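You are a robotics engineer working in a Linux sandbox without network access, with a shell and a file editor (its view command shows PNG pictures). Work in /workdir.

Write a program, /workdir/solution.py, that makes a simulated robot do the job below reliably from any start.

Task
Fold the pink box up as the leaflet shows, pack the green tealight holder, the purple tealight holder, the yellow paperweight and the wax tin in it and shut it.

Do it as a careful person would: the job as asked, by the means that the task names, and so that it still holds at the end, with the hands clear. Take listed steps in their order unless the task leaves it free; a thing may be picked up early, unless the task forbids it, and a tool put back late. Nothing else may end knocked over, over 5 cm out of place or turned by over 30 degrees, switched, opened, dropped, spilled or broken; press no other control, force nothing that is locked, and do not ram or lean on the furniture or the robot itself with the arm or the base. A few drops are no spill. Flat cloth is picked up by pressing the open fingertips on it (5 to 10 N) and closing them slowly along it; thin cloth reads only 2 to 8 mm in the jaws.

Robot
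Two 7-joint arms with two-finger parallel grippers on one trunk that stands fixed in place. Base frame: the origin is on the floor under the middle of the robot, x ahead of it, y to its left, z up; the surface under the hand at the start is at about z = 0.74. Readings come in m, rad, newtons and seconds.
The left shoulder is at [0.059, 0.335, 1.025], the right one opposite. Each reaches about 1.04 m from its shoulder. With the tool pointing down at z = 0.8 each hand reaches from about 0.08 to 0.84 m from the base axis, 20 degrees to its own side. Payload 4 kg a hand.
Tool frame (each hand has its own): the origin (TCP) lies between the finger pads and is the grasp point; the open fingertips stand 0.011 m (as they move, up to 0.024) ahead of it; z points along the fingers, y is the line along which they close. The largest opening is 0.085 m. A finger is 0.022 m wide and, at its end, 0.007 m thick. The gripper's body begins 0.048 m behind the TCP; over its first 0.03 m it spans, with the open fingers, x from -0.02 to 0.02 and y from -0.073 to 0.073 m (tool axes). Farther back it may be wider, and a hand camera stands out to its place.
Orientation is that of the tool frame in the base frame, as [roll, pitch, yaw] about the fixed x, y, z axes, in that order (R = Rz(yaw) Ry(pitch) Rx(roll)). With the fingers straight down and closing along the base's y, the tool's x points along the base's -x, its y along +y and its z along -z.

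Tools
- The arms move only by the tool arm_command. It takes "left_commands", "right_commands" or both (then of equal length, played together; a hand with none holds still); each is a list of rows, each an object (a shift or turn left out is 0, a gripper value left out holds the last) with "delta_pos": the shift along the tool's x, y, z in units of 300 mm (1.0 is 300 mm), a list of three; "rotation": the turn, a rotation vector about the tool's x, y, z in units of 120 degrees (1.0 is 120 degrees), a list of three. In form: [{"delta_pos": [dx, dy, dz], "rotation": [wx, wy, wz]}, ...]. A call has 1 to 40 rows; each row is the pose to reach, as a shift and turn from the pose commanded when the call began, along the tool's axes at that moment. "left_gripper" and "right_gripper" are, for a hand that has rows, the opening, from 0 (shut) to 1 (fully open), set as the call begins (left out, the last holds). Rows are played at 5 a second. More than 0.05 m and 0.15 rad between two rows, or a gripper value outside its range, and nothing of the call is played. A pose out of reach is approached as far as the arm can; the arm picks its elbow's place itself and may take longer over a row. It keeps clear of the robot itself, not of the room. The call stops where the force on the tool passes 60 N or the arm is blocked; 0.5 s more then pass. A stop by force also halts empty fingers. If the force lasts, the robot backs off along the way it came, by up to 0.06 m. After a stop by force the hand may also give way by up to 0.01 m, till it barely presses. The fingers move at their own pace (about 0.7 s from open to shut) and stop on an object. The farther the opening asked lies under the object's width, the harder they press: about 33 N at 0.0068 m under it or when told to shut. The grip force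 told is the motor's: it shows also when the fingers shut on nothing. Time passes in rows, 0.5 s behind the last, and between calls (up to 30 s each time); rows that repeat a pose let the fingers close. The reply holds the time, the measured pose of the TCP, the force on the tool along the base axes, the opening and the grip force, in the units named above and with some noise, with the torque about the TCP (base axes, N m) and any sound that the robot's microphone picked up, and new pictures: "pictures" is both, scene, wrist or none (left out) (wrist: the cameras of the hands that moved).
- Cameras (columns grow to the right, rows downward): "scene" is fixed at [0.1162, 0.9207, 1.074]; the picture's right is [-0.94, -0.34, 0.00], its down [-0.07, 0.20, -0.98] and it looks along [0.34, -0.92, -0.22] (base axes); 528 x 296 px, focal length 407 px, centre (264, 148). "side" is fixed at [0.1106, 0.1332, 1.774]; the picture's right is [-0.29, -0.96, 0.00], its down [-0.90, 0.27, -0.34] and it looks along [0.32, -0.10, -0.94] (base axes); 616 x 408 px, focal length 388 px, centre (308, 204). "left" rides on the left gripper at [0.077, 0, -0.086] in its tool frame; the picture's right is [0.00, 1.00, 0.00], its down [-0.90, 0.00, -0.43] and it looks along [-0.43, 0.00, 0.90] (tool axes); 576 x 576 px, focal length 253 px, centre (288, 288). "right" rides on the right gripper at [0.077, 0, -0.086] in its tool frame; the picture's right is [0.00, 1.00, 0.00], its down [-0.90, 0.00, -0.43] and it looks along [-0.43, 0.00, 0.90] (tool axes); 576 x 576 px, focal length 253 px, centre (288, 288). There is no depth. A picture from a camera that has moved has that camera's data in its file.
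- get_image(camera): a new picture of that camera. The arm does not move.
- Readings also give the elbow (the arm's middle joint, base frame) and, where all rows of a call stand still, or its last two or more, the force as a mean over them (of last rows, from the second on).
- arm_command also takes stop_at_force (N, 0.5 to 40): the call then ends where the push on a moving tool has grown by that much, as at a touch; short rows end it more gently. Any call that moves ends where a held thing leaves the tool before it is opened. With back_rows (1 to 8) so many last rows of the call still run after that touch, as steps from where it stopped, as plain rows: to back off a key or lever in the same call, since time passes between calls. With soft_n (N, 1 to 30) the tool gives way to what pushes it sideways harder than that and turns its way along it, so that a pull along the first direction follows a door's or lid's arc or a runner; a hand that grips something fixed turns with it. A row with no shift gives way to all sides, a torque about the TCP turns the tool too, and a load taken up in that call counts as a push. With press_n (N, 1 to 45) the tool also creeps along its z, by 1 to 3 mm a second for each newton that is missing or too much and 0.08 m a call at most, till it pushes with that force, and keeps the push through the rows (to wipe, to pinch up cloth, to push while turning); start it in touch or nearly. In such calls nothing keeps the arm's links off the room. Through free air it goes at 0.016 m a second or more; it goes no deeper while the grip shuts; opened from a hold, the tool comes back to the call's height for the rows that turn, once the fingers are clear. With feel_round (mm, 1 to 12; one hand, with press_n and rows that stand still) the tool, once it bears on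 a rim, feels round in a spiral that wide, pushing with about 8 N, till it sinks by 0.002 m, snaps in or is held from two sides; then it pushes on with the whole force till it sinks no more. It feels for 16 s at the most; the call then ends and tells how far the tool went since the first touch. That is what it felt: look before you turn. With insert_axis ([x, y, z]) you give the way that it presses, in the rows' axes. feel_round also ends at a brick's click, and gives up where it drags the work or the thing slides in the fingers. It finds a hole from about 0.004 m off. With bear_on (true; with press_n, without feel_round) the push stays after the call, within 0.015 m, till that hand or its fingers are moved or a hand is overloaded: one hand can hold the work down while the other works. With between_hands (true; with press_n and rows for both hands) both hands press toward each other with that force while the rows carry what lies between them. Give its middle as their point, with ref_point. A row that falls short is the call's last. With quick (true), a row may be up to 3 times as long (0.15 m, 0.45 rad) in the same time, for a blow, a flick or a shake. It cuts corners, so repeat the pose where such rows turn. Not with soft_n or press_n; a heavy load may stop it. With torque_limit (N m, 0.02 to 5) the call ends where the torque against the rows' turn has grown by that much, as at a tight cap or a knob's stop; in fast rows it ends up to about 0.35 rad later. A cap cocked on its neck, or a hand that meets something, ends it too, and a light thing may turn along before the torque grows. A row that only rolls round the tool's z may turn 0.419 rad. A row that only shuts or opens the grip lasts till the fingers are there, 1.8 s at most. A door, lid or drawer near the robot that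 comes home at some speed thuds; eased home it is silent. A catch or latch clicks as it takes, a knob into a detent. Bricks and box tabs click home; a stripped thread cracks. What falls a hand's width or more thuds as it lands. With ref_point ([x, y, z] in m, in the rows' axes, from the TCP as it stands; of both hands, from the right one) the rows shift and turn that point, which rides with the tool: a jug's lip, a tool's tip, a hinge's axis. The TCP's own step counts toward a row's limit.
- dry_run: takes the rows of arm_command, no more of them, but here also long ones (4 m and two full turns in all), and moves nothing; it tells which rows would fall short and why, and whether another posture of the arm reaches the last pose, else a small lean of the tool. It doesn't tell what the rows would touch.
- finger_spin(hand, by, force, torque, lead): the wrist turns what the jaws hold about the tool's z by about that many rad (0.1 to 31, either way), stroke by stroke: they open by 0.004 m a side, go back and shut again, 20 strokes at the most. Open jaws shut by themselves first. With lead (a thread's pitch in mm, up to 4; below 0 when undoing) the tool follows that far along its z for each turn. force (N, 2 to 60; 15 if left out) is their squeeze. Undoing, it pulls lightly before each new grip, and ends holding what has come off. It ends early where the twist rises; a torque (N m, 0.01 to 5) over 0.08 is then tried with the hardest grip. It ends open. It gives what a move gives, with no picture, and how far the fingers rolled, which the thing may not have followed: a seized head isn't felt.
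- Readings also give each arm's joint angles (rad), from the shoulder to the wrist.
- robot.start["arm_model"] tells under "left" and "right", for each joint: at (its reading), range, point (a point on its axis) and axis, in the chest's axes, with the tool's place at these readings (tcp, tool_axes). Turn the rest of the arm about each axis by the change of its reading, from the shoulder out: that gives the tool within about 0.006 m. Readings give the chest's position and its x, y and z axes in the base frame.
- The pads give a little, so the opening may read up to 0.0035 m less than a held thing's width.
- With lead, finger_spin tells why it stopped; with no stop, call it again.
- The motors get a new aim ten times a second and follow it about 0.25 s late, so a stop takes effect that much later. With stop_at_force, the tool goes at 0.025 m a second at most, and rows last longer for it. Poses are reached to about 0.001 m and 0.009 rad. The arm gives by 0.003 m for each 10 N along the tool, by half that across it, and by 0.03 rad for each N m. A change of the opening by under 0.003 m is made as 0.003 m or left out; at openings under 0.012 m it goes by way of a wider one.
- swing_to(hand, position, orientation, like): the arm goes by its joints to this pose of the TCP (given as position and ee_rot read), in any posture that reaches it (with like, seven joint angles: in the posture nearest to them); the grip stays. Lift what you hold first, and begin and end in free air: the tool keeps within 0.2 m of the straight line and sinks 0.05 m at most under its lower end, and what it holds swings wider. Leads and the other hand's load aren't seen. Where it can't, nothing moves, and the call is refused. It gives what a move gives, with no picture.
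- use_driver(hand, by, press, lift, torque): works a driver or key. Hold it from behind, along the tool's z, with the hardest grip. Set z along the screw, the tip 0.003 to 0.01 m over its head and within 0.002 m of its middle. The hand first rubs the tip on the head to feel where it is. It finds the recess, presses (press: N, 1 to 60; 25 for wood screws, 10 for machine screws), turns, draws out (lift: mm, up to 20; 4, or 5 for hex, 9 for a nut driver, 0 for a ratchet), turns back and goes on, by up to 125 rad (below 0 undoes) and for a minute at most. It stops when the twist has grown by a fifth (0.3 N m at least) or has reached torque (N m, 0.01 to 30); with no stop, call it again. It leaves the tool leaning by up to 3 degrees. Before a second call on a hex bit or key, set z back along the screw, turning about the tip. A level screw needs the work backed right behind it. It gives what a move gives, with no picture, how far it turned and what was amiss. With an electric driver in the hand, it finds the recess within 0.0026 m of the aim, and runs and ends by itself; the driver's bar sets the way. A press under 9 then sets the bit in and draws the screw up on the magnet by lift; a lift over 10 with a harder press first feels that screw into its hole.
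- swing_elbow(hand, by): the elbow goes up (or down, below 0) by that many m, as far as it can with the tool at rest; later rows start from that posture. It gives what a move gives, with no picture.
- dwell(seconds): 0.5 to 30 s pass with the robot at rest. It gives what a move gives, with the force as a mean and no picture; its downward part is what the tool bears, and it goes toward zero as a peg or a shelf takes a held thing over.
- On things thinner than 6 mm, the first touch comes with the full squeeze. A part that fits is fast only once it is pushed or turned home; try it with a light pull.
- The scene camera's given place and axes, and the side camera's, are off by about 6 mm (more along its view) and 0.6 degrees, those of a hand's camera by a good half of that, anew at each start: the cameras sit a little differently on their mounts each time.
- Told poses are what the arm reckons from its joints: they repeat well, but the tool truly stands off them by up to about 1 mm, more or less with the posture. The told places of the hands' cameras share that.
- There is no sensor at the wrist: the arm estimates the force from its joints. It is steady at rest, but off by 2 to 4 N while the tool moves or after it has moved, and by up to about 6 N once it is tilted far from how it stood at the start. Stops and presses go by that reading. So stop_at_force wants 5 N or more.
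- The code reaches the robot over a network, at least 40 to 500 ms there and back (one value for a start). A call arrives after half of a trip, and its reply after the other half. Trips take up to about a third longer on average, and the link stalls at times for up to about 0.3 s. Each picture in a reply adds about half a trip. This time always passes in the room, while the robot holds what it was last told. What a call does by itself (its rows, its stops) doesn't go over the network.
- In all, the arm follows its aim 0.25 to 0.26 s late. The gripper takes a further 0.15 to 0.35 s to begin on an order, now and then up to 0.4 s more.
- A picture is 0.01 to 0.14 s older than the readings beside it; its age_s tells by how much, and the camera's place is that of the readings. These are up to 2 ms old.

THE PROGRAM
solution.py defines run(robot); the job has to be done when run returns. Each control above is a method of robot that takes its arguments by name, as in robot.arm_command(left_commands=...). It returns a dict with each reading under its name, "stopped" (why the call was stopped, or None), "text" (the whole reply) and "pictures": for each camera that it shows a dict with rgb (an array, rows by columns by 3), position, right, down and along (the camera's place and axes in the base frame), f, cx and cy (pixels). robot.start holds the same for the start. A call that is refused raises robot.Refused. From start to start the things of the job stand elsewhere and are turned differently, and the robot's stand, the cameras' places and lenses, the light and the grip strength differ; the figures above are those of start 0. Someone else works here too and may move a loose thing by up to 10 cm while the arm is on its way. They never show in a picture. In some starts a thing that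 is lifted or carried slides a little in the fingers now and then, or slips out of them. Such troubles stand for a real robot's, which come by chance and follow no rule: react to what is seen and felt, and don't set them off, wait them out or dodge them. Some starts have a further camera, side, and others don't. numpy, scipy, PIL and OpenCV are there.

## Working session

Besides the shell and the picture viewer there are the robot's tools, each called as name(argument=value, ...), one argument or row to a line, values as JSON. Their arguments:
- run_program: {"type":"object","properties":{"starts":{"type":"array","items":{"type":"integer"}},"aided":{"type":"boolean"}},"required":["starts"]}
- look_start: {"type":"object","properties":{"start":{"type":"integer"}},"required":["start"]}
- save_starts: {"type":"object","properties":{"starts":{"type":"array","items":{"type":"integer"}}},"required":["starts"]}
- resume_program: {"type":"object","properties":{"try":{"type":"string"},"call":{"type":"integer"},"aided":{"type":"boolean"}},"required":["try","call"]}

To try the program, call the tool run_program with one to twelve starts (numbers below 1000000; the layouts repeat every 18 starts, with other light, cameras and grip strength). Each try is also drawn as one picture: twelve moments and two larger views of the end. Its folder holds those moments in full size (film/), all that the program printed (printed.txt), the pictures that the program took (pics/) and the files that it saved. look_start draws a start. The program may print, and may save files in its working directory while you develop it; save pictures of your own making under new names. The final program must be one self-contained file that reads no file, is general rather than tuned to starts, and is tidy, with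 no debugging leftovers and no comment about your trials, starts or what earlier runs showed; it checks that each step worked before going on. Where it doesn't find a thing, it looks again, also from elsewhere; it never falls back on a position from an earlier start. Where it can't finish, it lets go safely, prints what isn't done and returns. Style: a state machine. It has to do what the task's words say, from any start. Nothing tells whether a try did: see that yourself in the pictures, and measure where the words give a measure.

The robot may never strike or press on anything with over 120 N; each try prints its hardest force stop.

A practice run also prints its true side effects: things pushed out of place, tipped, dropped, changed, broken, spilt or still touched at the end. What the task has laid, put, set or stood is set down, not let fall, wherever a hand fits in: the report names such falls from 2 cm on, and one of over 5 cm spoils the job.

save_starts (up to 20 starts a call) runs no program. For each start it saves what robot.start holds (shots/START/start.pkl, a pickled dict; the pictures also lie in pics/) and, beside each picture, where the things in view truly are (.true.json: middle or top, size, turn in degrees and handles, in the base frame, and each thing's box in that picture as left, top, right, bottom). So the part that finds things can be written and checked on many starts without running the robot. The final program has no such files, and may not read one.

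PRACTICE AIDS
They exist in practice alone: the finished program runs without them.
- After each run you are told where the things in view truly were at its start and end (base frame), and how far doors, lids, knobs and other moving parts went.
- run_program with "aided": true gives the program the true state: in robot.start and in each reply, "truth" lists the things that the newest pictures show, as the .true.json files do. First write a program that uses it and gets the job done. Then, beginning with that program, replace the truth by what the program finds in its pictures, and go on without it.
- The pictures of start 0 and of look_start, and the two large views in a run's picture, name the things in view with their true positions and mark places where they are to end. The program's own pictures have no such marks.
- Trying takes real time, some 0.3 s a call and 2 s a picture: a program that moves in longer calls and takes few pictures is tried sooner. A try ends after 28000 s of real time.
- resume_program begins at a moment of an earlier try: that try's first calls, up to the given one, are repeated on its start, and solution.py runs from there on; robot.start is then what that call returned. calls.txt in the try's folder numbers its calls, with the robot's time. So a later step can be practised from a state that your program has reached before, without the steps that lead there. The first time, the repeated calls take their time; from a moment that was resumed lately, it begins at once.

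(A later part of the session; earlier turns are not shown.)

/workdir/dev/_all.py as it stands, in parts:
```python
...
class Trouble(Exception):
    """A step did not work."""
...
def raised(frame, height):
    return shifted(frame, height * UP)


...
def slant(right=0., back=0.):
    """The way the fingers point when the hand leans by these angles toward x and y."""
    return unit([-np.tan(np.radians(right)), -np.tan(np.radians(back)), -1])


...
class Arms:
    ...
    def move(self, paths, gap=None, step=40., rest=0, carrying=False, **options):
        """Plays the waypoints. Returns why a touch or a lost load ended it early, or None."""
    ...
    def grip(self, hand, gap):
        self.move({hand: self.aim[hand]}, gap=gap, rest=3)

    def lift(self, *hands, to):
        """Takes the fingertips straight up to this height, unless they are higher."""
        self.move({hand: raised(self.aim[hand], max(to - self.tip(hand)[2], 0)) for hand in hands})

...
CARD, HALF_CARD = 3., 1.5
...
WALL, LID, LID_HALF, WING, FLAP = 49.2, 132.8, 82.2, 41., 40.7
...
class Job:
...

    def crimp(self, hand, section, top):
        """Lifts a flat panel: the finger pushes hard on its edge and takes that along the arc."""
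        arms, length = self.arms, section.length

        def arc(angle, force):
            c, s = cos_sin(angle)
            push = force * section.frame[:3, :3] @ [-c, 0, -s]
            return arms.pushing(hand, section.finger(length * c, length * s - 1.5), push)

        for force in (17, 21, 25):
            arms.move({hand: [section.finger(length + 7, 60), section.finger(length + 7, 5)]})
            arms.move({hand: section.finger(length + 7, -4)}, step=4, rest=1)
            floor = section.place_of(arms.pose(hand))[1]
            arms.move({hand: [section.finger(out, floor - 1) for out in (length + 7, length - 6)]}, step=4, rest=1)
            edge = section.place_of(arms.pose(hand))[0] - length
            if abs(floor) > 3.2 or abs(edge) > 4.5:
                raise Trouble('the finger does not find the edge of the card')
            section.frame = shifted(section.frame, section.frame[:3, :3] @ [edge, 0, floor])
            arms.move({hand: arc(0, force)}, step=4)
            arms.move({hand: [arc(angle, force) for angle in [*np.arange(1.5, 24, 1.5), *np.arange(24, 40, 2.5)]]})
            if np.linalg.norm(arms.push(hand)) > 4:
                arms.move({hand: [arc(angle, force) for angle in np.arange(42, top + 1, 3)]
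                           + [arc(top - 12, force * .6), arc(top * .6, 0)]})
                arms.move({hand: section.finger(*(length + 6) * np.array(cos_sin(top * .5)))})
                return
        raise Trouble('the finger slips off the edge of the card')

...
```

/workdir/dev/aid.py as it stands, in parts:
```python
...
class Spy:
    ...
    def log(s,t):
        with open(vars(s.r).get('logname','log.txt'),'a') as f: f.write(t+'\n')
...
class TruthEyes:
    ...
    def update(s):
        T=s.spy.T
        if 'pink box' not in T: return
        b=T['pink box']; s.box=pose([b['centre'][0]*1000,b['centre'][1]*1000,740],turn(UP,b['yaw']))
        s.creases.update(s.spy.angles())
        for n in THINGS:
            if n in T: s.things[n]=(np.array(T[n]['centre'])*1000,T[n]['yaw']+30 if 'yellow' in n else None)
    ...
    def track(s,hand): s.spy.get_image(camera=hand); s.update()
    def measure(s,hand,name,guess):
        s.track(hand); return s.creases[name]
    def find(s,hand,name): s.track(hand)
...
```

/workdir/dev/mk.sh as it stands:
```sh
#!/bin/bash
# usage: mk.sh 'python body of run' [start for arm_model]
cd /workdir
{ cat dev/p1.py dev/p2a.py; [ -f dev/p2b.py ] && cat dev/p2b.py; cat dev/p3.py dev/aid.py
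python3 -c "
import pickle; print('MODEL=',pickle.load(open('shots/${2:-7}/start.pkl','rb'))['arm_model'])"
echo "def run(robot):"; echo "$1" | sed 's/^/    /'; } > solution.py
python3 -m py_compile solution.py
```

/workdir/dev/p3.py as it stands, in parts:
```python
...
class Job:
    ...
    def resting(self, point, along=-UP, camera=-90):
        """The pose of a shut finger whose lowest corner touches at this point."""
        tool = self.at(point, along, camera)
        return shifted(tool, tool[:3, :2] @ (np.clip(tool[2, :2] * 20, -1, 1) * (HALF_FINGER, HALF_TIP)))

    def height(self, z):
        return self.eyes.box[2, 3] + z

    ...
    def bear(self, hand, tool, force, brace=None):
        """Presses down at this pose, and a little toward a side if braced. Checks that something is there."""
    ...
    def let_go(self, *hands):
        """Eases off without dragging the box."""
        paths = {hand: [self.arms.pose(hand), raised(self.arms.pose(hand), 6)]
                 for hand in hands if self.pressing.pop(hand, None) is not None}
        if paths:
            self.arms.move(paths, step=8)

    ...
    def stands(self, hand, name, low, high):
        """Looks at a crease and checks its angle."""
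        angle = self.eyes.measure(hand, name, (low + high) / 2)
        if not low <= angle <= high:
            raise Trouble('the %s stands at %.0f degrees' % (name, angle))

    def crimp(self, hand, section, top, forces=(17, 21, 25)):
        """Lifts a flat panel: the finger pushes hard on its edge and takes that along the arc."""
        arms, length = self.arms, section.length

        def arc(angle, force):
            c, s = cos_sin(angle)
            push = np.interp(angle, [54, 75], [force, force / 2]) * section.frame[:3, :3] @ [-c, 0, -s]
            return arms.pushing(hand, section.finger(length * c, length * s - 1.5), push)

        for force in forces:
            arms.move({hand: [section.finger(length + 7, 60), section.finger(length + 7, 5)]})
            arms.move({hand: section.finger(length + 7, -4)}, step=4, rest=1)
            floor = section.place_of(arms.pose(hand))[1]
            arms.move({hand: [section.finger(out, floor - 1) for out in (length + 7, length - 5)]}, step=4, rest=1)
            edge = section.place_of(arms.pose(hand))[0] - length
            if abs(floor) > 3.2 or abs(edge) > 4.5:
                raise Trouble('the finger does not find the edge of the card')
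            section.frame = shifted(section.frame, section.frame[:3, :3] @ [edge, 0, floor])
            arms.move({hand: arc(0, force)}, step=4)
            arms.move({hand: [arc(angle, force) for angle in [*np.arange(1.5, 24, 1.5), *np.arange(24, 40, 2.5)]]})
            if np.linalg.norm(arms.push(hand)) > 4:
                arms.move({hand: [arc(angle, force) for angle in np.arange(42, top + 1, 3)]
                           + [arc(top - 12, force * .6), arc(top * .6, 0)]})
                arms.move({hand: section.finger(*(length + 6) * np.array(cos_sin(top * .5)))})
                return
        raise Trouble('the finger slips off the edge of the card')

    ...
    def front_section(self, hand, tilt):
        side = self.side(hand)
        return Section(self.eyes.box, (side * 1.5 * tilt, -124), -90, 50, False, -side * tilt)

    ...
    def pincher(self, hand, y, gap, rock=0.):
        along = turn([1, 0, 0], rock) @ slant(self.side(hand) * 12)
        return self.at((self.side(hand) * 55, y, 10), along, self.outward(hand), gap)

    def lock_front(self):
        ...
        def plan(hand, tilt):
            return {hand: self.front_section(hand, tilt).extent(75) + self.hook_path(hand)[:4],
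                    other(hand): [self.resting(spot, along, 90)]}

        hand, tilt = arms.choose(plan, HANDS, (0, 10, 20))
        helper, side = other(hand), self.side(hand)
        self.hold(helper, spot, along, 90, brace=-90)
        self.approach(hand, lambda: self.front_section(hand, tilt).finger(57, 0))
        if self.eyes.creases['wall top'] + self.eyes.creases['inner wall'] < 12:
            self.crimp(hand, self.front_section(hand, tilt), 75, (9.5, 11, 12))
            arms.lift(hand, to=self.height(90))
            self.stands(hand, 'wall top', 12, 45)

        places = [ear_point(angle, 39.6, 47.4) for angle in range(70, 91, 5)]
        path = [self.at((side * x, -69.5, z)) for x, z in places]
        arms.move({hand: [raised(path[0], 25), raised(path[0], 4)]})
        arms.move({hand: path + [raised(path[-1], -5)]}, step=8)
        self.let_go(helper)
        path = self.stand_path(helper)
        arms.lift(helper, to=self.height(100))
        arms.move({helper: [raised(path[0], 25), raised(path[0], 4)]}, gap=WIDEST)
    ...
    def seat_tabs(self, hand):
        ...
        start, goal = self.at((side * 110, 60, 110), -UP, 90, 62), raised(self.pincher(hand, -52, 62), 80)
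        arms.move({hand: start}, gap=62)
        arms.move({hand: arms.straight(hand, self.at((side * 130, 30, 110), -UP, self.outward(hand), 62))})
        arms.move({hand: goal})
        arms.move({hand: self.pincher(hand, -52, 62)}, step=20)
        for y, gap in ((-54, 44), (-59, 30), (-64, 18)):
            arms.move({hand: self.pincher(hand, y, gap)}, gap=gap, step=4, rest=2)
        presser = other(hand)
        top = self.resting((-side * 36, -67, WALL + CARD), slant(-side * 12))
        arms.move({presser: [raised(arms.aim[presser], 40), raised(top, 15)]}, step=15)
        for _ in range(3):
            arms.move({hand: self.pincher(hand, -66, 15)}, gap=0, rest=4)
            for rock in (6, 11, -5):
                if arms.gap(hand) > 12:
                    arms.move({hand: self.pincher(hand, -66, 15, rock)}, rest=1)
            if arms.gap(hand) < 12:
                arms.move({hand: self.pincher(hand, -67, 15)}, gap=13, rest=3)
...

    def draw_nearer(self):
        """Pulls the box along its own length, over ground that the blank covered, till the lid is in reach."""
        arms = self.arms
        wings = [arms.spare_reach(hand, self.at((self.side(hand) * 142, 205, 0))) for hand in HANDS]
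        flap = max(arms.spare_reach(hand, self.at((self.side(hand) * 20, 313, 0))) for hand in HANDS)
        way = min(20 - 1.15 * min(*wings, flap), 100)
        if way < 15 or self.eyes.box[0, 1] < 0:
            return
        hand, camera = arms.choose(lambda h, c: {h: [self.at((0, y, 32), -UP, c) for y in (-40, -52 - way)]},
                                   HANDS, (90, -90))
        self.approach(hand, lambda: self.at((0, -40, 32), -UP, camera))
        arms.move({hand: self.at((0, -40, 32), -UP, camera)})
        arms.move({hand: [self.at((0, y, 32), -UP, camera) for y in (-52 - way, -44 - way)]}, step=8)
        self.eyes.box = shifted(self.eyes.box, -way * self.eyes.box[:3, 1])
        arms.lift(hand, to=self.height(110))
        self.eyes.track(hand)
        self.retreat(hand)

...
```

resume_program(
  try="032_start7",
  call=138,
  aided=true,
)

```text
start 7: the program ran to its end; ended at 284 s after 9 calls; force stops 0; side effects: post box inner is still touched; post box right back ear is still touched; picture: runs/034_start7/film.png
truly, at the start (base frame, m): pink box middle [0.427, 0.036, 0.741], turned -103.0 degrees; green tealight holder middle [0.514, 0.244, 0.751], turned 124.0 degrees; pink box inside top [0.429, 0.035, 0.743], turned -103.0 degrees; purple tealight holder middle [0.476, -0.268, 0.751], turned -67.0 degrees; yellow paperweight middle [0.383, -0.204, 0.749], turned 157.0 degrees; wax tin middle [0.367, 0.279, 0.749], turned -1.0 degrees; pink box right back ear middle [0.495, -0.094, 0.741], turned to 0.0 degrees (shut 90.0, open 0.0); pink box right lid wing middle [0.59, -0.106, 0.741], turned to 0.0 degrees (shut 90.0, open 0.0); pink box left side middle [0.453, 0.144, 0.741], turned to 0.0 degrees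 (shut 90.0, open 0.0); pink box left front ear middle [0.358, 0.166, 0.741], turned to -0.0 degrees (shut 90.0, open 0.0); pink box left back ear middle [0.546, 0.122, 0.741], turned to 0.0 degrees (shut 90.0, open 0.0); pink box right side middle [0.402, -0.073, 0.741], turned to 0.0 degrees (shut 90.0, open 0.0); pink box back wall middle [0.521, 0.014, 0.741], turned to -0.0 degrees (shut 90.0, open 0.0); pink box lid middle [0.61, -0.007, 0.741], turned to 0.0 degrees (shut 90.0, open 0.0); pink box left lid wing middle [0.635, 0.09, 0.741], turned to 0.0 degrees (shut 90.0, open 0.0); pink box lid flap middle [0.694, -0.027, 0.741], turned to 0.0 degrees (shut 90.0, open 0.0)
truly, at the end (base frame, m): pink box middle [0.423, 0.039, 0.741], turned -102.0 degrees; green tealight holder middle [0.514, 0.244, 0.751], turned 124.0 degrees; pink box inside top [0.425, 0.039, 0.743], turned -102.0 degrees; purple tealight holder middle [0.476, -0.268, 0.751], turned -67.0 degrees; yellow paperweight middle [0.383, -0.204, 0.749], turned 157.0 degrees; wax tin middle [0.367, 0.279, 0.749], turned -1.0 degrees; pink box inner wall middle [0.35, 0.054, 0.79], turned to 112.7 degrees (shut 90.0, open 0.0); pink box right front ear middle [0.344, -0.002, 0.765], turned to 88.7 degrees (shut 90.0, open 0.0); pink box back wall middle [0.517, 0.02, 0.742], turned to 0.1 degrees (shut 90.0, open 0.0); pink box right back ear middle [0.483, -0.033, 0.765], turned to 79.5 degrees (shut 90.0, open 0.0); pink box wall top middle [0.327, 0.059, 0.787], turned to 8.2 degrees (shut 90.0, open 0.0); pink box front wall middle [0.341, 0.056, 0.763], turned to 59.2 degrees (shut 90.0, open 0.0); pink box left back ear middle [0.506, 0.082, 0.766], turned to 81.8 degrees (shut 90.0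, open 0.0); pink box right side middle [0.406, -0.045, 0.766], turned to 91.8 degrees (shut 90.0, open 0.0); pink box left front ear middle [0.367, 0.109, 0.766], turned to 88.1 degrees (shut 90.0, open 0.0); pink box lid middle [0.607, 0.001, 0.742], turned to -0.1 degrees (shut 90.0, open 0.0)
truly, parts that move: pink box right back ear turns from 90 (shut) to 0 (open) degrees: 0 at the start, 0 to 87.5 on the way, 79.5 at the end; pink box right lid wing turns from 90 (shut) to 0 (open) degrees: 0 at the start, 0 to 0 on the way, 0 at the end; pink box left side turns from 90 (shut) to 0 (open) degrees: 0 at the start, 0 to 89.9 on the way, 89.9 at the end; pink box left front ear turns from 90 (shut) to 0 (open) degrees: -0 at the start, -0 to 89.3 on the way, 88.1 at the end; pink box left back ear turns from 90 (shut) to 0 (open) degrees: 0 at the start, 0 to 86.4 on the way, 81.8 at the end; pink box right side turns from 90 (shut) to 0 (open) degrees: 0 at the start, 0 to 92 on the way, 91.8 at the end; pink box back wall turns from 90 (shut) to 0 (open) degrees: -0 at the start, -0 to 0.4 on the way, 0.1 at the end; pink box lid turns from 90 (shut) to 0 (open) degrees: 0 at the start, -0.1 to 0 on the way, -0.1 at the end
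[('gre', [-220.0, 41.0, 11.0], 0), ('pur', [288.0, 110.0, 11.0], 0), ('yel', [245.0, 6.0, 9.0], 0), ('wax', [-224.0, -110.0, 9.0], 0)]
10 [2.1, -1.8, 8.7] [1.0, 0.3, 1.7] 86.0 1 Ls=90 Rs=92 LF=88 RF=89 LB=82 RB=79 fw=59 top=8 in=112 [0.423, 0.039, 0.741] -102.0 0
20 [3.2, -0.9, 17.5] [0.6, 0.3, 1.6] 86.0 1 Ls=90 Rs=92 LF=88 RF=89 LB=82 RB=80 fw=59 top=8 in=112 [0.423, 0.039, 0.741] -102.0 0
30 [4.9, -0.1, 24.9] [0.7, 0.2, 1.6] 86.0 1 Ls=90 Rs=92 LF=88 RF=89 LB=82 RB=80 fw=59 top=8 in=113 [0.423, 0.039, 0.741] -102.0 0
40 [5.1, 0.4, 33.8] [0.6, 0.3, 1.6] 86.0 1 Ls=90 Rs=92 LF=88 RF=89 LB=82 RB=80 fw=59 top=8 in=113 [0.423, 0.039, 0.741] -102.0 0
50 [5.6, 0.1, 43.3] [0.5, 0.2, 1.7] 86.0 1 Ls=90 Rs=92 LF=88 RF=89 LB=82 RB=80 fw=59 top=8 in=113 [0.423, 0.039, 0.741] -102.0 0
```

```bash
cd /workdir; grep -o '^#[0-9]* t=[0-9]*' runs/032_start7/log.txt | tr '\n' ' '; echo; sed -n '93,175p' runs/032_start7/calls.txt | tr '\n' ';' | sed 's/ s arm_command//g'; head -3 runs/032_start7/calls.txt
```

```text
#3 t=234 #5 t=235 #6 t=237 #7 t=239 #8 t=245 #9 t=246 #11 t=248 #12 t=250 #13 t=252 #14 t=253 #15 t=255 #16 t=257 #17 t=259 #18 t=260 #19 t=261 #20 t=263 #22 t=264 #23 t=266 #24 t=273 #25 t=275 #26 t=277 #27 t=278 #28 t=279 #29 t=282 #30 t=284 #31 t=285 #32 t=287 #33 t=289 #34 t=290 #35 t=292 #36 t=294 #37 t=295 #38 t=296 #39 t=298 #40 t=299 #41 t=301 #42 t=303 #43 t=304 #44 t=307 #45 t=308 #46 t=309 #47 t=312 #48 t=314 #49 t=315 #50 t=317 #51 t=319 #52 t=320 #53 t=322 #54 t=324 #55 t=325 #56 t=326 #57 t=328 #58 t=331 
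93 189.2;94 192.5;95 195.1;96 195.4 s get_image;97 196.5;98 197.7;99 200.4;100 203.8;101 204.1 s get_image;102 205.2;103 206.7;104 208.2;105 210.2;106 211.4;107 216.6;108 220.3;109 221.2;110 222.4;111 222.7 s get_image;112 224.6;113 226.1;114 230.7;115 230.9 s get_image;116 231.3 s get_image;117 234.1;118 234.3 s get_image;119 235.4;120 236.6;121 239.4;122 245.1;123 246.5;124 246.8 s get_image;125 247.9;126 249.6;127 251.6;128 253.4;129 254.7;130 256.8;131 259.0;132 260.1;133 261.2;134 263.0;135 263.3 s get_image;136 264.4;137 265.7;138 273.3;139 275.1;140 276.8;141 278.0;142 279.4;143 282.5;144 283.9;145 285.4;146 287.0;147 288.6;148 290.2;149 292.1;150 293.9;151 295.1;152 296.3;153 298.2;154 299.1;155 301.3;156 302.9;157 304.4;158 306.8;159 308.4;160 309.3;161 312.3;162 313.9;163 315.4;164 317.2;165 318.8;166 319.7;167 322.4;168 323.9;169 324.9;170 326.5;171 328.3;172 331.0;1 0.2 s get_image
2 0.6 s get_image
3 1.7 s arm_command
```

```bash
cd /workdir
bash dev/mk.sh 'job=dev_run(robot,99,0,MODEL); arms=job.arms; arms.clicks=0
top=job.resting((36,-66,WALL+CARD),slant(12))
arms.move({"right":raised(top,10)})
for F in (10,20,30,40,50):
    arms.move({"right":arms.pushing("right",top,-F*UP)},step=4,rest=1); print(F,arms.now["right_force"],arms.now["left_force"],arms.gap("left"),arms.clicks,arms.robot.state()[30:])
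for g in (9,10.5):
    if not arms.clicks:
        arms.grip("left",g); arms.grip("left",g); print(g,arms.now["right_force"],arms.now["left_force"],arms.gap("left"),arms.now["left_finger_force"],arms.clicks,arms.robot.state()[30:])
'
```

```text
(no output)
```

resume_program(
  try="032_start7",
  call=158,
  aided=true,
)

```text
start 7: the program ran to its end; ended at 320 s after 10 calls; force stops 0; side effects: post box front is still touched; post box roll is still touched; post box inner is still touched; picture: runs/035_start7/film.png
truly, at the start (base frame, m): pink box middle [0.427, 0.036, 0.741], turned -103.0 degrees; green tealight holder middle [0.514, 0.244, 0.751], turned 124.0 degrees; pink box inside top [0.429, 0.035, 0.743], turned -103.0 degrees; purple tealight holder middle [0.476, -0.268, 0.751], turned -67.0 degrees; yellow paperweight middle [0.383, -0.204, 0.749], turned 157.0 degrees; wax tin middle [0.367, 0.279, 0.749], turned -1.0 degrees; pink box right back ear middle [0.495, -0.094, 0.741], turned to 0.0 degrees (shut 90.0, open 0.0); pink box right lid wing middle [0.59, -0.106, 0.741], turned to 0.0 degrees (shut 90.0, open 0.0); pink box left side middle [0.453, 0.144, 0.741], turned to 0.0 degrees (shut 90.0, open 0.0); pink box left front ear middle [0.358, 0.166, 0.741], turned to -0.0 degrees (shut 90.0, open 0.0); pink box left back ear middle [0.546, 0.122, 0.741], turned to 0.0 degrees (shut 90.0, open 0.0); pink box right side middle [0.402, -0.073, 0.741], turned to 0.0 degrees (shut 90.0, open 0.0); pink box back wall middle [0.521, 0.014, 0.741], turned to -0.0 degrees (shut 90.0, open 0.0); pink box lid middle [0.61, -0.007, 0.741], turned to 0.0 degrees (shut 90.0, open 0.0); pink box left lid wing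 middle [0.635, 0.09, 0.741], turned to 0.0 degrees (shut 90.0, open 0.0); pink box lid flap middle [0.694, -0.027, 0.741], turned to 0.0 degrees (shut 90.0, open 0.0)
truly, at the end (base frame, m): pink box middle [0.427, 0.037, 0.743], turned -102.0 degrees; green tealight holder middle [0.514, 0.244, 0.751], turned 124.0 degrees; pink box inside top [0.429, 0.036, 0.744], turned -102.0 degrees; purple tealight holder middle [0.476, -0.268, 0.751], turned -67.0 degrees; yellow paperweight middle [0.383, -0.204, 0.749], turned 157.0 degrees; wax tin middle [0.367, 0.279, 0.749], turned -1.0 degrees; pink box left front ear middle [0.372, 0.107, 0.766], turned to 89.6 degrees (shut 90.0, open 0.0); pink box wall top middle [0.36, 0.051, 0.79], turned to 90.2 degrees (shut 90.0, open 0.0); pink box right front ear middle [0.348, -0.005, 0.766], turned to 89.6 degrees (shut 90.0, open 0.0); pink box inner wall middle [0.363, 0.05, 0.766], turned to 90.3 degrees (shut 90.0, open 0.0); pink box front wall middle [0.357, 0.052, 0.766], turned to 90.0 degrees (shut 90.0, open 0.0); pink box left side middle [0.445, 0.122, 0.767], turned to 89.2 degrees (shut 90.0, open 0.0); pink box right side middle [0.409, -0.048, 0.767], turned to 89.2 degrees (shut 90.0, open 0.0); pink box left back ear middle [0.509, 0.08, 0.769], turned to 84.8 degrees (shut 90.0, open 0.0); pink box right back ear middle [0.483, -0.036, 0.769], turned to 85.6 degrees (shut 90.0, open 0.0); pink box back wall middle [0.522, 0.017, 0.744], turned to -1.3 degrees (shut 90.0, open 0.0)
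truly, parts that move: pink box right back ear turns from 90 (shut) to 0 (open) degrees: 0 at the start, 0 to 86.5 on the way, 85.6 at the end; pink box right lid wing turns from 90 (shut) to 0 (open) degrees: 0 at the start, 0 to 0 on the way, 0 at the end; pink box left side turns from 90 (shut) to 0 (open) degrees: 0 at the start, 0 to 90.3 on the way, 89.2 at the end; pink box left front ear turns from 90 (shut) to 0 (open) degrees: -0 at the start, -0 to 90 on the way, 89.6 at the end; pink box left back ear turns from 90 (shut) to 0 (open) degrees: 0 at the start, 0 to 85.1 on the way, 84.8 at the end; pink box right side turns from 90 (shut) to 0 (open) degrees: 0 at the start, 0 to 92 on the way, 89.2 at the end; pink box back wall turns from 90 (shut) to 0 (open) degrees: -0 at the start, -1.7 to 0.8 on the way, -1.3 at the end; pink box lid turns from 90 (shut) to 0 (open) degrees: 0 at the start, 0 to 0 on the way, 0 at the end
[('gre', [-220.0, 41.0, 11.0], 0), ('pur', [288.0, 110.0, 11.0], 0), ('yel', [245.0, 6.0, 9.0], 0), ('wax', [-224.0, -110.0, 9.0], 0)]
10 [-1.4, -3.2, 14.6] [0.0, 0.1, -0.2] 9.2 0 RB=86 fw=90 top=59 in=120 [0.428, 0.037, 0.742] -102.0 0
20 [-0.7, -2.5, 23.0] [0.5, 0.3, -0.3] 9.2 0 RB=86 fw=90 top=60 in=120 [0.428, 0.037, 0.742] -102.0 0
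30 [0.0, -2.7, 33.0] [0.6, 0.7, -0.2] 9.2 0 RB=86 fw=90 top=60 in=119 [0.428, 0.037, 0.742] -102.0 0
40 [0.0, -1.6, 41.5] [0.8, 0.7, -0.2] 9.2 0 RB=86 fw=90 top=61 in=119 [0.428, 0.037, 0.742] -102.0 0
50 [1.3, -1.2, 50.6] [0.8, 0.4, -0.3] 9.2 0 RB=86 fw=90 top=63 in=116 [0.428, 0.037, 0.742] -102.0 0
  !#9 grip:258<run:1031<<module>:74 heard: click, click
9 [3.0, 0.2, 46.5] [0.4, -0.2, 2.0] 9.5 2.3 2 RB=86 fw=90 top=90 in=90 bw=-1 [0.427, 0.037, 0.743] -102.0 1
```

```bash
cd /workdir
python3 - <<'E'
s=open('dev/p3.py').read()
s=s.replace("""        if self.eyes.creases['wall top'] + self.eyes.creases['inner wall'] < 12:
            self.crimp(hand, self.front_section(hand, tilt), 75, (9.5, 11, 12))
            arms.lift(hand, to=self.height(90))
            self.stands(hand, 'wall top', 12, 45)
""","""        if self.eyes.creases['inner wall'] < 12:
            self.crimp(hand, self.front_section(hand, tilt), 75)
            arms.lift(hand, to=self.height(90))
            self.stands(hand, 'inner wall', 15, 45)
""")
s=s.replace("def crimp(self, hand, section, top, forces=(17, 21, 25)):","def crimp(self, hand, section, top):").replace("for force in forces:","for force in (17, 21, 25):")
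a=s.index("        top = self.resting((-side * 36, -67, WALL + CARD)"); b=s.index("    def draw_nearer")
s=s[:a]+'''        top = self.resting((-side * 36, -66, WALL + CARD + 3), slant(-side * 12))
        arms.move({presser: [raised(arms.aim[presser], 40), raised(top, 15)]}, step=15)
        for _ in range(3):
            arms.move({hand: self.pincher(hand, -66, 15)}, gap=0, rest=7)
            for rock in (6, 11, -5):
                if arms.gap(hand) > 12:
                    arms.move({hand: self.pincher(hand, -66, 15, rock)}, rest=2)
            arms.move({hand: self.pincher(hand, -67, 11)})
            if arms.gap(hand) < 12:
                self.bear(presser, top, 44)
                for gap in (9, 14, 9):
                    if not arms.clicks:
                        arms.grip(hand, gap)
                self.let_go(presser)
            if arms.clicks:
                self.eyes.creases.update({'wall top': 90, 'inner wall': 90})
                arms.move({hand: self.pincher(hand, -65, 40)}, gap=40, rest=3)
                arms.lift(hand, to=self.height(90))
                return
            arms.move({hand: self.pincher(hand, -65, 25)}, gap=25, rest=3)
        arms.move({hand: self.pincher(hand, -52, 62)}, gap=62, rest=3)
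        raise Trouble('the tabs do not click into their slots')

'''+s[b:]
open('dev/p3.py','w').write(s)
s=open('dev/aid.py').read()
s=s.replace("s.track(hand); return s.creases[name]","s.track(hand); return s.creases[name]+(s.creases['wall top'] if name=='inner wall' else 0)")
open('dev/aid.py','w').write(s)
E
bash dev/mk.sh 'dev_run(robot,5,14,MODEL,tries=1)'
```

```text
(no output)
```

resume_program(
  try="031_start7",
  call=94,
  aided=true,
)

```text
start 7: the program ran to its end; ended at 456 s after 128 calls; force stops 0; side effects: none; picture: runs/036_start7/film.png
truly, at the start (base frame, m): pink box middle [0.427, 0.036, 0.741], turned -103.0 degrees; green tealight holder middle [0.514, 0.244, 0.751], turned 124.0 degrees; pink box inside top [0.429, 0.035, 0.743], turned -103.0 degrees; purple tealight holder middle [0.476, -0.268, 0.751], turned -67.0 degrees; yellow paperweight middle [0.383, -0.204, 0.749], turned 157.0 degrees; wax tin middle [0.367, 0.279, 0.749], turned -1.0 degrees; pink box right back ear middle [0.495, -0.094, 0.741], turned to 0.0 degrees (shut 90.0, open 0.0); pink box right lid wing middle [0.59, -0.106, 0.741], turned to 0.0 degrees (shut 90.0, open 0.0); pink box left side middle [0.453, 0.144, 0.741], turned to 0.0 degrees (shut 90.0, open 0.0); pink box left front ear middle [0.358, 0.166, 0.741], turned to -0.0 degrees (shut 90.0, open 0.0); pink box left back ear middle [0.546, 0.122, 0.741], turned to 0.0 degrees (shut 90.0, open 0.0); pink box right side middle [0.402, -0.073, 0.741], turned to 0.0 degrees (shut 90.0, open 0.0); pink box back wall middle [0.521, 0.014, 0.741], turned to -0.0 degrees (shut 90.0, open 0.0); pink box lid middle [0.61, -0.007, 0.741], turned to 0.0 degrees (shut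 90.0, open 0.0); pink box left lid wing middle [0.635, 0.09, 0.741], turned to 0.0 degrees (shut 90.0, open 0.0); pink box lid flap middle [0.694, -0.027, 0.741], turned to 0.0 degrees (shut 90.0, open 0.0)
truly, at the end (base frame, m): pink box middle [0.392, 0.048, 0.742], turned -104.0 degrees; green tealight holder middle [0.514, 0.244, 0.751], turned 124.0 degrees; pink box inside top [0.394, 0.047, 0.743], turned -104.0 degrees; purple tealight holder middle [0.476, -0.268, 0.751], turned -67.0 degrees; yellow paperweight middle [0.383, -0.204, 0.749], turned 157.0 degrees; wax tin middle [0.367, 0.279, 0.749], turned -1.0 degrees; pink box left side middle [0.414, 0.132, 0.766], turned to 88.8 degrees (shut 90.0, open 0.0); pink box right side middle [0.37, -0.037, 0.766], turned to 88.8 degrees (shut 90.0, open 0.0); pink box right back ear middle [0.446, -0.028, 0.767], turned to 84.8 degrees (shut 90.0, open 0.0); pink box left front ear middle [0.34, 0.12, 0.767], turned to 89.6 degrees (shut 90.0, open 0.0); pink box right lid wing middle [0.556, -0.079, 0.76], turned to 90.0 degrees (shut 90.0, open 0.0); pink box right front ear middle [0.311, 0.009, 0.767], turned to 89.6 degrees (shut 90.0, open 0.0); pink box left back ear middle [0.477, 0.087, 0.767], turned to 81.5 degrees (shut 90.0, open 0.0); pink box wall top middle [0.326, 0.065, 0.791], turned to 83.4 degrees (shut 90.0, open 0.0); pink box inner wall middle [0.329, 0.064, 0.767], turned to 95.7 degrees (shut 90.0, open 0.0); pink box front wall middle [0.323, 0.065, 0.766], turned to 89.4 degrees (shut 90.0, open 0.0)
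truly, parts that move: pink box right back ear turns from 90 (shut) to 0 (open) degrees: 0 at the start, 0 to 87.6 on the way, 84.8 at the end; pink box right lid wing turns from 90 (shut) to 0 (open) degrees: 0 at the start, 0 to 171.1 on the way, 90 at the end; pink box left side turns from 90 (shut) to 0 (open) degrees: 0 at the start, 0 to 92 on the way, 88.8 at the end; pink box left front ear turns from 90 (shut) to 0 (open) degrees: -0 at the start, -0 to 90 on the way, 89.6 at the end; pink box left back ear turns from 90 (shut) to 0 (open) degrees: 0 at the start, 0 to 86.4 on the way, 81.5 at the end; pink box right side turns from 90 (shut) to 0 (open) degrees: 0 at the start, 0 to 92 on the way, 88.8 at the end; pink box back wall turns from 90 (shut) to 0 (open) degrees: -0 at the start, -1.3 to 0.5 on the way, -0.1 at the end; pink box lid turns from 90 (shut) to 0 (open) degrees: 0 at the start, -0.1 to 0.3 on the way, 0.1 at the end
  !#48 grip:258<seat_tabs:691<lock_front:663 heard: click, click
5 #53 t=286 Ls=89 Rs=89 LF=90 RF=90 LB=82 RB=85 fw=89 top=84 in=95 [0.428, 0.035, 0.742] -103.0 0 
6 #62 t=300  
7 #83 t=349  
8 #105 t=402  
9 fold the flap #125 TROUBLE the flap stands at 14 degrees Ls=89 Rs=89 LF=90 RF=90 LB=82 RB=85 fw=89 top=84 in=96 flap=14 Lw=89 Rw=90 [0.392, 0.047, 0.742] -104.0 0
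```

```bash
cd /workdir; cat > dev/lg.sh <<'E'
#!/bin/bash
# lg.sh run from count [keep-regex of angles to drop]
python3 - "$@" <<'P'
import sys,re,glob
run,a,n=sys.argv[1],int(sys.argv[2]),int(sys.argv[3]); drop=sys.argv[4] if len(sys.argv)>4 else 'XX'
f=run if '/' in run else glob.glob('/workdir/runs/%s*/log.txt'%run)[0]
for blk in re.split(r'\n(?=#)',open(f).read()):
    k=int(re.match(r'#(\d+)',blk).group(1))
    if a<=k<a+n and ' pic ' not in blk:
        t=re.sub(r'<[a-z_<>]*:\d*| t=\d+| q7 -?\d+','',blk); t=re.sub(r'\b(%s)=-?\d+ '%drop,'',t); t=re.sub(r'; the commanded.*','',t); print(re.sub(r'\s+',' ',t).replace('[ ','[')[:230])
P
E
bash dev/lg.sh 036 28 26 'Ls|Rs|LF|RF|LB|RB'; echo; bash dev/lg.sh 036 54 75 'Ls|Rs|LF|RF|LB|RB|fw|top|in'
```

```text
#28 travel:315 | r5 [32.2 -192.5 91.3] F[1 1 0] g0.0 top=3 in=28 [0.426, 0.036, 0.742] -103.0 0
#30 approach:472 | r1 [32.2 -191.7 91.3] F[2 1 0] g0.0 top=3 in=28 [0.426, 0.036, 0.742] -103.0 0
#31 lock_front:660 | r3 [31.9 -192. 8.4] F[2 -2 0] g0.0 top=3 in=28 [0.427, 0.036, 0.742] -103.0 0
#32 lock_front:661 | r34 [32. -30.9 31.8] F[1 1 5] g0.0 fw=85 top=15 in=121 [0.427, 0.036, 0.741] -103.0 0
#33 let_go:496 | l3 [3.9 73. 50.3] F[-1 0 0] g85.3 fw=85 top=15 in=121 [0.427, 0.036, 0.741] -103.0 0
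#34 lift:262 | l2 [3.5 72.7 105.7] F[0 -1 0] g85.3 fw=85 top=14 in=121 [0.427, 0.036, 0.741] -103.0 0
#35 seat_tabs:672 | l3 [-110.6 60. 111.8] F[1 0 -1] g62.6 fw=86 top=13 in=122 [0.426, 0.036, 0.741] -103.0 0
#36 seat_tabs:673 | l13 [-129.9 29.9 111.4] F[2 1 0] g62.6 fw=86 top=12 in=123 [0.425, 0.036, 0.741] -103.0 0
#37 seat_tabs:674 | l3 [-55.9 -52. 91.9] F[0 1 1] g62.6 fw=86 top=12 in=124 [0.424, 0.036, 0.741] -103.0 0
#38 seat_tabs:675 | l4 [-54.9 -51.6 10.6] F[1 0 0] g62.6 fw=86 top=12 in=124 [0.423, 0.036, 0.741] -103.0 0
#39 seat_tabs:677 | l4 [-54.9 -54.3 11.3] F[1 -1 -1] g44.5 fw=87 top=11 in=124 [0.423, 0.035, 0.741] -104.0 0
#40 seat_tabs:677 | l4 [-54.8 -59. 11.4] F[0 1 0] g33.7 fw=90 top=7 in=136 [0.422, 0.036, 0.744] -103.0 1
#41 seat_tabs:677 | l4 [-55.4 -63.8 12.2] F[0 0 -1] g26.9 fw=90 top=17 in=137 bw=-1 [0.421, 0.038, 0.747] -103.0 2
#42 seat_tabs:680 | r6 [32.4 -65.4 71.2] F[2 -2 0] g0.0 fw=90 top=21 in=135 bw=-1 [0.422, 0.037, 0.747] -103.0 2
#43 seat_tabs:682 | l8 [-55.2 -66.4 10.9] F[0 0 0] g16.7 fw=91 top=40 in=129 [0.424, 0.037, 0.745] -103.0 2
#44 seat_tabs:685 | l3 [-55.2 -66.1 11. ] F[0 -1 -1] g9.2 fw=91 top=57 in=122 bw=-1 [0.428, 0.036, 0.753] -103.0 6
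#45 seat_tabs:686 | l1 [-55.1 -67.6 11. ] F[1 0 0] g9.2 fw=91 top=58 in=121 [0.426, 0.036, 0.745] -103.0 2
#46 bear:478 | r1 [32.4 -66.4 61.8] F[2 0 -1] g0.0 fw=91 top=58 in=121 [0.427, 0.036, 0.746] -103.0 2
#47 bear:482 | r9 [31.7 -65.7 55. ] F[-1 0 38] g0.0 fw=90 top=60 in=119 [0.426, 0.037, 0.743] -102.0 1
#48 grip:258 | l4 [-54.8 -68.2 11.3] F[-1 -3 1] g9.5 fw=90 top=86 in=94 [0.426, 0.036, 0.742] -103.0 0 ! heard: click, click
#49 let_go:496 | r4 [32.9 -65.3 57.9] F[2 0 0] g0.0 fw=90 top=86 in=94 [0.427, 0.035, 0.742] -103.0 0
#50 seat_tabs:695 | l4 [-55.1 -65.1 10.7] F[0 1 1] g39.4 fw=89 top=84 in=95 [0.428, 0.035, 0.742] -103.0 0
#51 lift:262 | l2 [-54.9 -65.3 91.1] F[0 -1 0] g39.4 fw=89 top=84 in=95 [0.428, 0.035, 0.742] -103.0 0
#52 lift:262 | l2 [-55.3 -64.6 108.8] F[0 1 -1] g39.4 | r2 [31.9 -65.1 110.2] F[1 0 0] g0.0 fw=89 top=84 in=95 [0.428, 0.035, 0.742] -103.0 0
#53 retreat:505 | l9 [-244. -56.4 128.3] F[0 0 -2] g39.4 | r9 [242.9 56. 126. ] F[0 0 -2] g0.0 fw=89 top=84 in=95 [0.428, 0.035, 0.742] -103.0 0

#54 travel:315 | l14 [-0.2 -39.9 91.3] F[1 0 -1] g0.0 [0.428, 0.035, 0.742] -103.0 0
#56 approach:472 | l1 [-0.1 -39.5 91.3] F[0 0 -1] g0.0 [0.428, 0.035, 0.742] -103.0 0
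#57 draw_nearer:713 | l2 [0.1 -39.8 33.4] F[0 1 0] g0.0 [0.428, 0.035, 0.742] -103.0 0
#58 draw_nearer:714 | l7 [-0.6 -79.7 33.6] F[1 0 -1] g0.0 [0.395, 0.043, 0.742] -103.0 0
#59 lift:262 | l2 [-0.5 -43.4 109.6] F[-2 0 -1] g0.0 [0.395, 0.043, 0.742] -103.0 0
#61 lift:262 | l1 [0.2 -45.4 110.3] F[-1 1 0] g0.0 [0.395, 0.043, 0.742] -103.0 0
#62 retreat:505 | l7 [-243.1 -55.8 126.5] F[-1 0 -1] g0.0 [0.395, 0.043, 0.742] -103.0 0
#63 travel:315 | r8 [35. 165.6 90.9] F[0 -1 0] g0.0 [0.395, 0.043, 0.742] -103.0 0
#65 approach:472 | r1 [35. 165.6 90.2] F[0 -1 0] g0.0 [0.395, 0.043, 0.742] -103.0 0
#66 bear:478 | r2 [34.9 165.7 11.6] F[1 0 0] g0.0 [0.395, 0.043, 0.742] -103.0 0
#67 bear:482 | r10 [35.2 165.6 4.6] F[6 6 39] g0.0 [0.395, 0.043, 0.742] -103.0 0
#68 travel:315 | l25 [-142.1 204.6 90.9] F[0 0 -1] g0.0 [0.395, 0.043, 0.742] -103.0 0
#70 approach:472 | l1 [-142.4 205. 90.2] F[0 0 -1] g0.0 [0.395, 0.043, 0.742] -103.0 0
#71 crimp:523 | l3 [-142.3 204.7 5.7] F[-1 0 1] g0.0 [0.395, 0.043, 0.742] -103.0 0
#72 crimp:524 | l4 [-141.7 204.9 0.1] F[-2 -1 5] g0.0 [0.395, 0.043, 0.742] -103.0 0
#73 crimp:526 | l5 [-135.3 205.2 0.3] F[-6 2 1] g0.0 [0.395, 0.043, 0.742] -103.0 0
#74 crimp:531 | l3 [-135.2 205.2 0.4] F[-16 1 2] g0.0 [0.395, 0.043, 0.742] -103.0 0
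#75 crimp:532 | l22 [-130.6 205. 19.4] F[-17 4 1] g0.0 Lw=28 [0.395, 0.043, 0.742] -103.0 0
#76 crimp:534 | l7 [-130.6 204.4 20.8] F[0 0 -2] g0.0 Lw=15 [0.395, 0.043, 0.742] -103.0 0
#77 crimp:536 | l1 [-136.4 205. 21.6] F[0 0 -1] g0.0 Lw=15 [0.395, 0.043, 0.742] -103.0 0
#78 fold_panel:546 | l35 [-56.5 205.8 7.3] F[0 0 5] g0.0 Lw=170 [0.395, 0.043, 0.742] -103.0 0
#79 fold_panel:549 | l11 [-143.2 204.1 91. ] F[0 1 -1] g0.0 Lw=89 [0.395, 0.043, 0.742] -103.0 0
#81 let_go:496 | r5 [36.2 164.8 9.8] F[0 0 0] g0.0 Lw=89 [0.394, 0.043, 0.742] -103.0 0
#82 lift:262 | l3 [-143.3 205.2 110.2] F[0 0 0] g0.0 | r3 [35. 165. 109.6] F[2 0 0] g0.0 Lw=89 [0.394, 0.043, 0.742] -103.0 0
#83 retreat:505 | l8 [-243.9 -57. 126.6] F[0 1 -1] g0.0 | r8 [244.1 55.7 125.4] F[1 -1 -1] g0.0 Lw=89 [0.394, 0.043, 0.742] -103.0 0
#84 travel:315 | l11 [-27.2 159.5 91.3] F[0 0 -1] g0.0 Lw=89 [0.394, 0.043, 0.742] -103.0 0
#86 approach:472 | l1 [-28. 158.9 91.6] F[0 1 0] g0.0 Lw=89 [0.394, 0.043, 0.742] -103.0 0
#87 bear:478 | l2 [-27.4 158.9 12.3] F[0 0 0] g0.0 Lw=89 [0.394, 0.043, 0.742] -103.0 0
#88 bear:482 | l11 [-27.2 158.8 4. ] F[-6 3 36] g0.0 Lw=89 [0.394, 0.043, 0.742] -103.0 0
#89 travel:315 | r40 [203.6 147.2 107.4] F[2 -2 -2] g0.0 Lw=89 [0.394, 0.043, 0.742] -103.0 0
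#90 travel:315 | r4 [141.4 204. 88.9] F[1 0 -2] g0.0 Lw=89 [0.394, 0.043, 0.742] -103.0 0
#92 approach:472 | r1 [141.1 204.3 89.1] F[0 -1 -2] g0.0 Lw=89 [0.394, 0.043, 0.742] -103.0 0
#93 crimp:523 | r3 [141.4 203.9 4.5] F[1 0 0] g0.0 Lw=89 [0.394, 0.043, 0.742] -103.0 0
#94 crimp:524 | r4 [141.9 204.3 -0.1] F[4 -2 9] g0.0 Lw=89 [0.394, 0.043, 0.742] -103.0 0
#95 crimp:526 | r5 [134. 205.3 0.1] F[9 0 4] g0.0 Lw=89 [0.394, 0.043, 0.742] -103.0 0
#96 crimp:531 | r3 [133.9 205.2 0.3] F[17 0 3] g0.0 Lw=89 [0.394, 0.043, 0.742] -103.0 0
#97 crimp:532 | r22 [129.9 205.5 17.8] F[17 3 2] g0.0 Lw=89 Rw=26 [0.394, 0.043, 0.742] -103.0 0
#98 crimp:534 | r7 [130. 205. 18.3] F[3 3 0] g0.0 Lw=89 Rw=27 [0.394, 0.043, 0.742] -103.0 0
#99 crimp:536 | r1 [134.9 204.4 20.5] F[0 1 0] g0.0 Lw=89 Rw=14 [0.394, 0.043, 0.742] -103.0 0
#100 fold_panel:546 | r35 [56.1 205.4 6.6] F[3 1 7] g0.0 Lw=89 Rw=171 [0.394, 0.043, 0.742] -103.0 0
#101 fold_panel:549 | r11 [142.2 204.6 89.3] F[2 0 -2] g0.0 Lw=89 Rw=90 [0.394, 0.043, 0.742] -103.0 0
#103 let_go:496 | l5 [-27.5 158.8 10.6] F[2 1 1] g0.0 Lw=89 Rw=90 [0.394, 0.043, 0.742] -103.0 0
#104 lift:262 | l3 [-27.9 158.5 110.6] F[1 1 -1] g0.0 | r3 [141. 204.6 110.1] F[2 1 -2] g0.0 Lw=89 Rw=90 [0.394, 0.043, 0.742] -103.0 0
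#105 retreat:505 | l8 [-243.5 -56.7 127.3] F[1 1 1] g0.0 | r8 [243.8 55.7 126. ] F[2 -1 1] g0.0 Lw=89 Rw=90 [0.394, 0.043, 0.742] -103.0 0
#106 travel:315 | l11 [-11.3 141.7 92.1] F[0 1 -1] g0.0 Lw=89 Rw=90 [0.394, 0.043, 0.742] -103.0 0
#108 approach:472 | l1 [-11.5 141.5 92.2] F[0 1 -1] g0.0 Lw=89 Rw=90 [0.394, 0.043, 0.742] -103.0 0
#109 bear:478 | l2 [-11.2 141.4 14.3] F[1 0 0] g0.0 Lw=89 Rw=90 [0.394, 0.043, 0.742] -103.0 0
#110 bear:482 | l10 [-11.5 140.6 4.8] F[4 -1 34] g0.0 Lw=89 Rw=90 [0.394, 0.043, 0.742] -103.0 0
#111 travel:315 | r40 [233.4 122.1 120.2] F[2 0 2] g0.0 Lw=89 Rw=90 [0.394, 0.043, 0.742] -103.0 0
#112 travel:315 | r12 [10.7 311.4 88.6] F[1 -1 0] g0.0 Lw=89 Rw=90 [0.394, 0.043, 0.742] -103.0 0
#113 arrive:325 | r3 [9.8 312.6 91.2] F[2 -2 2] g0.0 Lw=89 Rw=90 [0.394, 0.043, 0.742] -103.0 0
#115 approach:472 | r1 [9.8 312.6 91.1] F[2 -2 2] g0.0 Lw=89 Rw=90 [0.394, 0.043, 0.742] -103.0 0
#116 crimp:523 | r3 [9.1 312.9 6.1] F[0 -1 2] g0.0 Lw=89 Rw=90 [0.394, 0.043, 0.742] -103.0 0
#117 crimp:524 | r4 [8.9 312.5 0.5] F[0 0 4] g0.0 Lw=89 Rw=90 [0.394, 0.043, 0.742] -103.0 0
#118 crimp:526 | r5 [9.9 305.9 1. ] F[-1 7 1] g0.0 Lw=89 Rw=90 [0.394, 0.043, 0.742] -103.0 0
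#119 crimp:531 | r3 [10. 305.8 0.6] F[2 15 5] g0.0 Lw=89 Rw=90 [0.394, 0.043, 0.742] -103.0 0
#120 crimp:532 | r22 [14.1 298.9 17.8] F[0 19 3] g0.0 flap=25 Lw=89 Rw=90 [0.392, 0.047, 0.742] -104.0 0
#121 crimp:534 | r7 [9.5 299.9 21.9] F[0 1 -1] g0.0 flap=14 Lw=89 Rw=90 [0.392, 0.047, 0.742] -104.0 0
#122 crimp:536 | r1 [9.9 308. 23.1] F[0 0 -1] g0.0 flap=14 Lw=89 Rw=90 [0.392, 0.047, 0.742] -104.0 0
#123 fold_panel:546 | r23 [8.6 254.8 29. ] F[2 -2 0] g0.0 flap=14 Lw=89 Rw=90 [0.392, 0.047, 0.742] -104.0 0
#124 fold_panel:549 | r8 [9.4 312.8 91.6] F[1 1 0] g0.0 flap=14 Lw=89 Rw=90 [0.392, 0.047, 0.742] -104.0 0
#126 let_go:496 | l5 [-11. 140.4 10.9] F[1 -1 -1] g0.0 flap=14 Lw=89 Rw=90 [0.392, 0.048, 0.742] -104.0 0
#127 lift:262 | l3 [-11.1 140.8 111.1] F[0 0 -1] g0.0 | r3 [8.7 316.8 109.8] F[1 2 1] g0.0 flap=14 Lw=89 Rw=90 [0.392, 0.048, 0.742] -104.0 0
#128 retreat:505 | l9 [-242.6 -60.9 126.8] F[0 1 0] g0.0 | r9 [241.9 61.8 125.5] F[1 -1 1] g0.0 flap=14 Lw=89 Rw=90 [0.392, 0.048, 0.742] -104.0 0 
```

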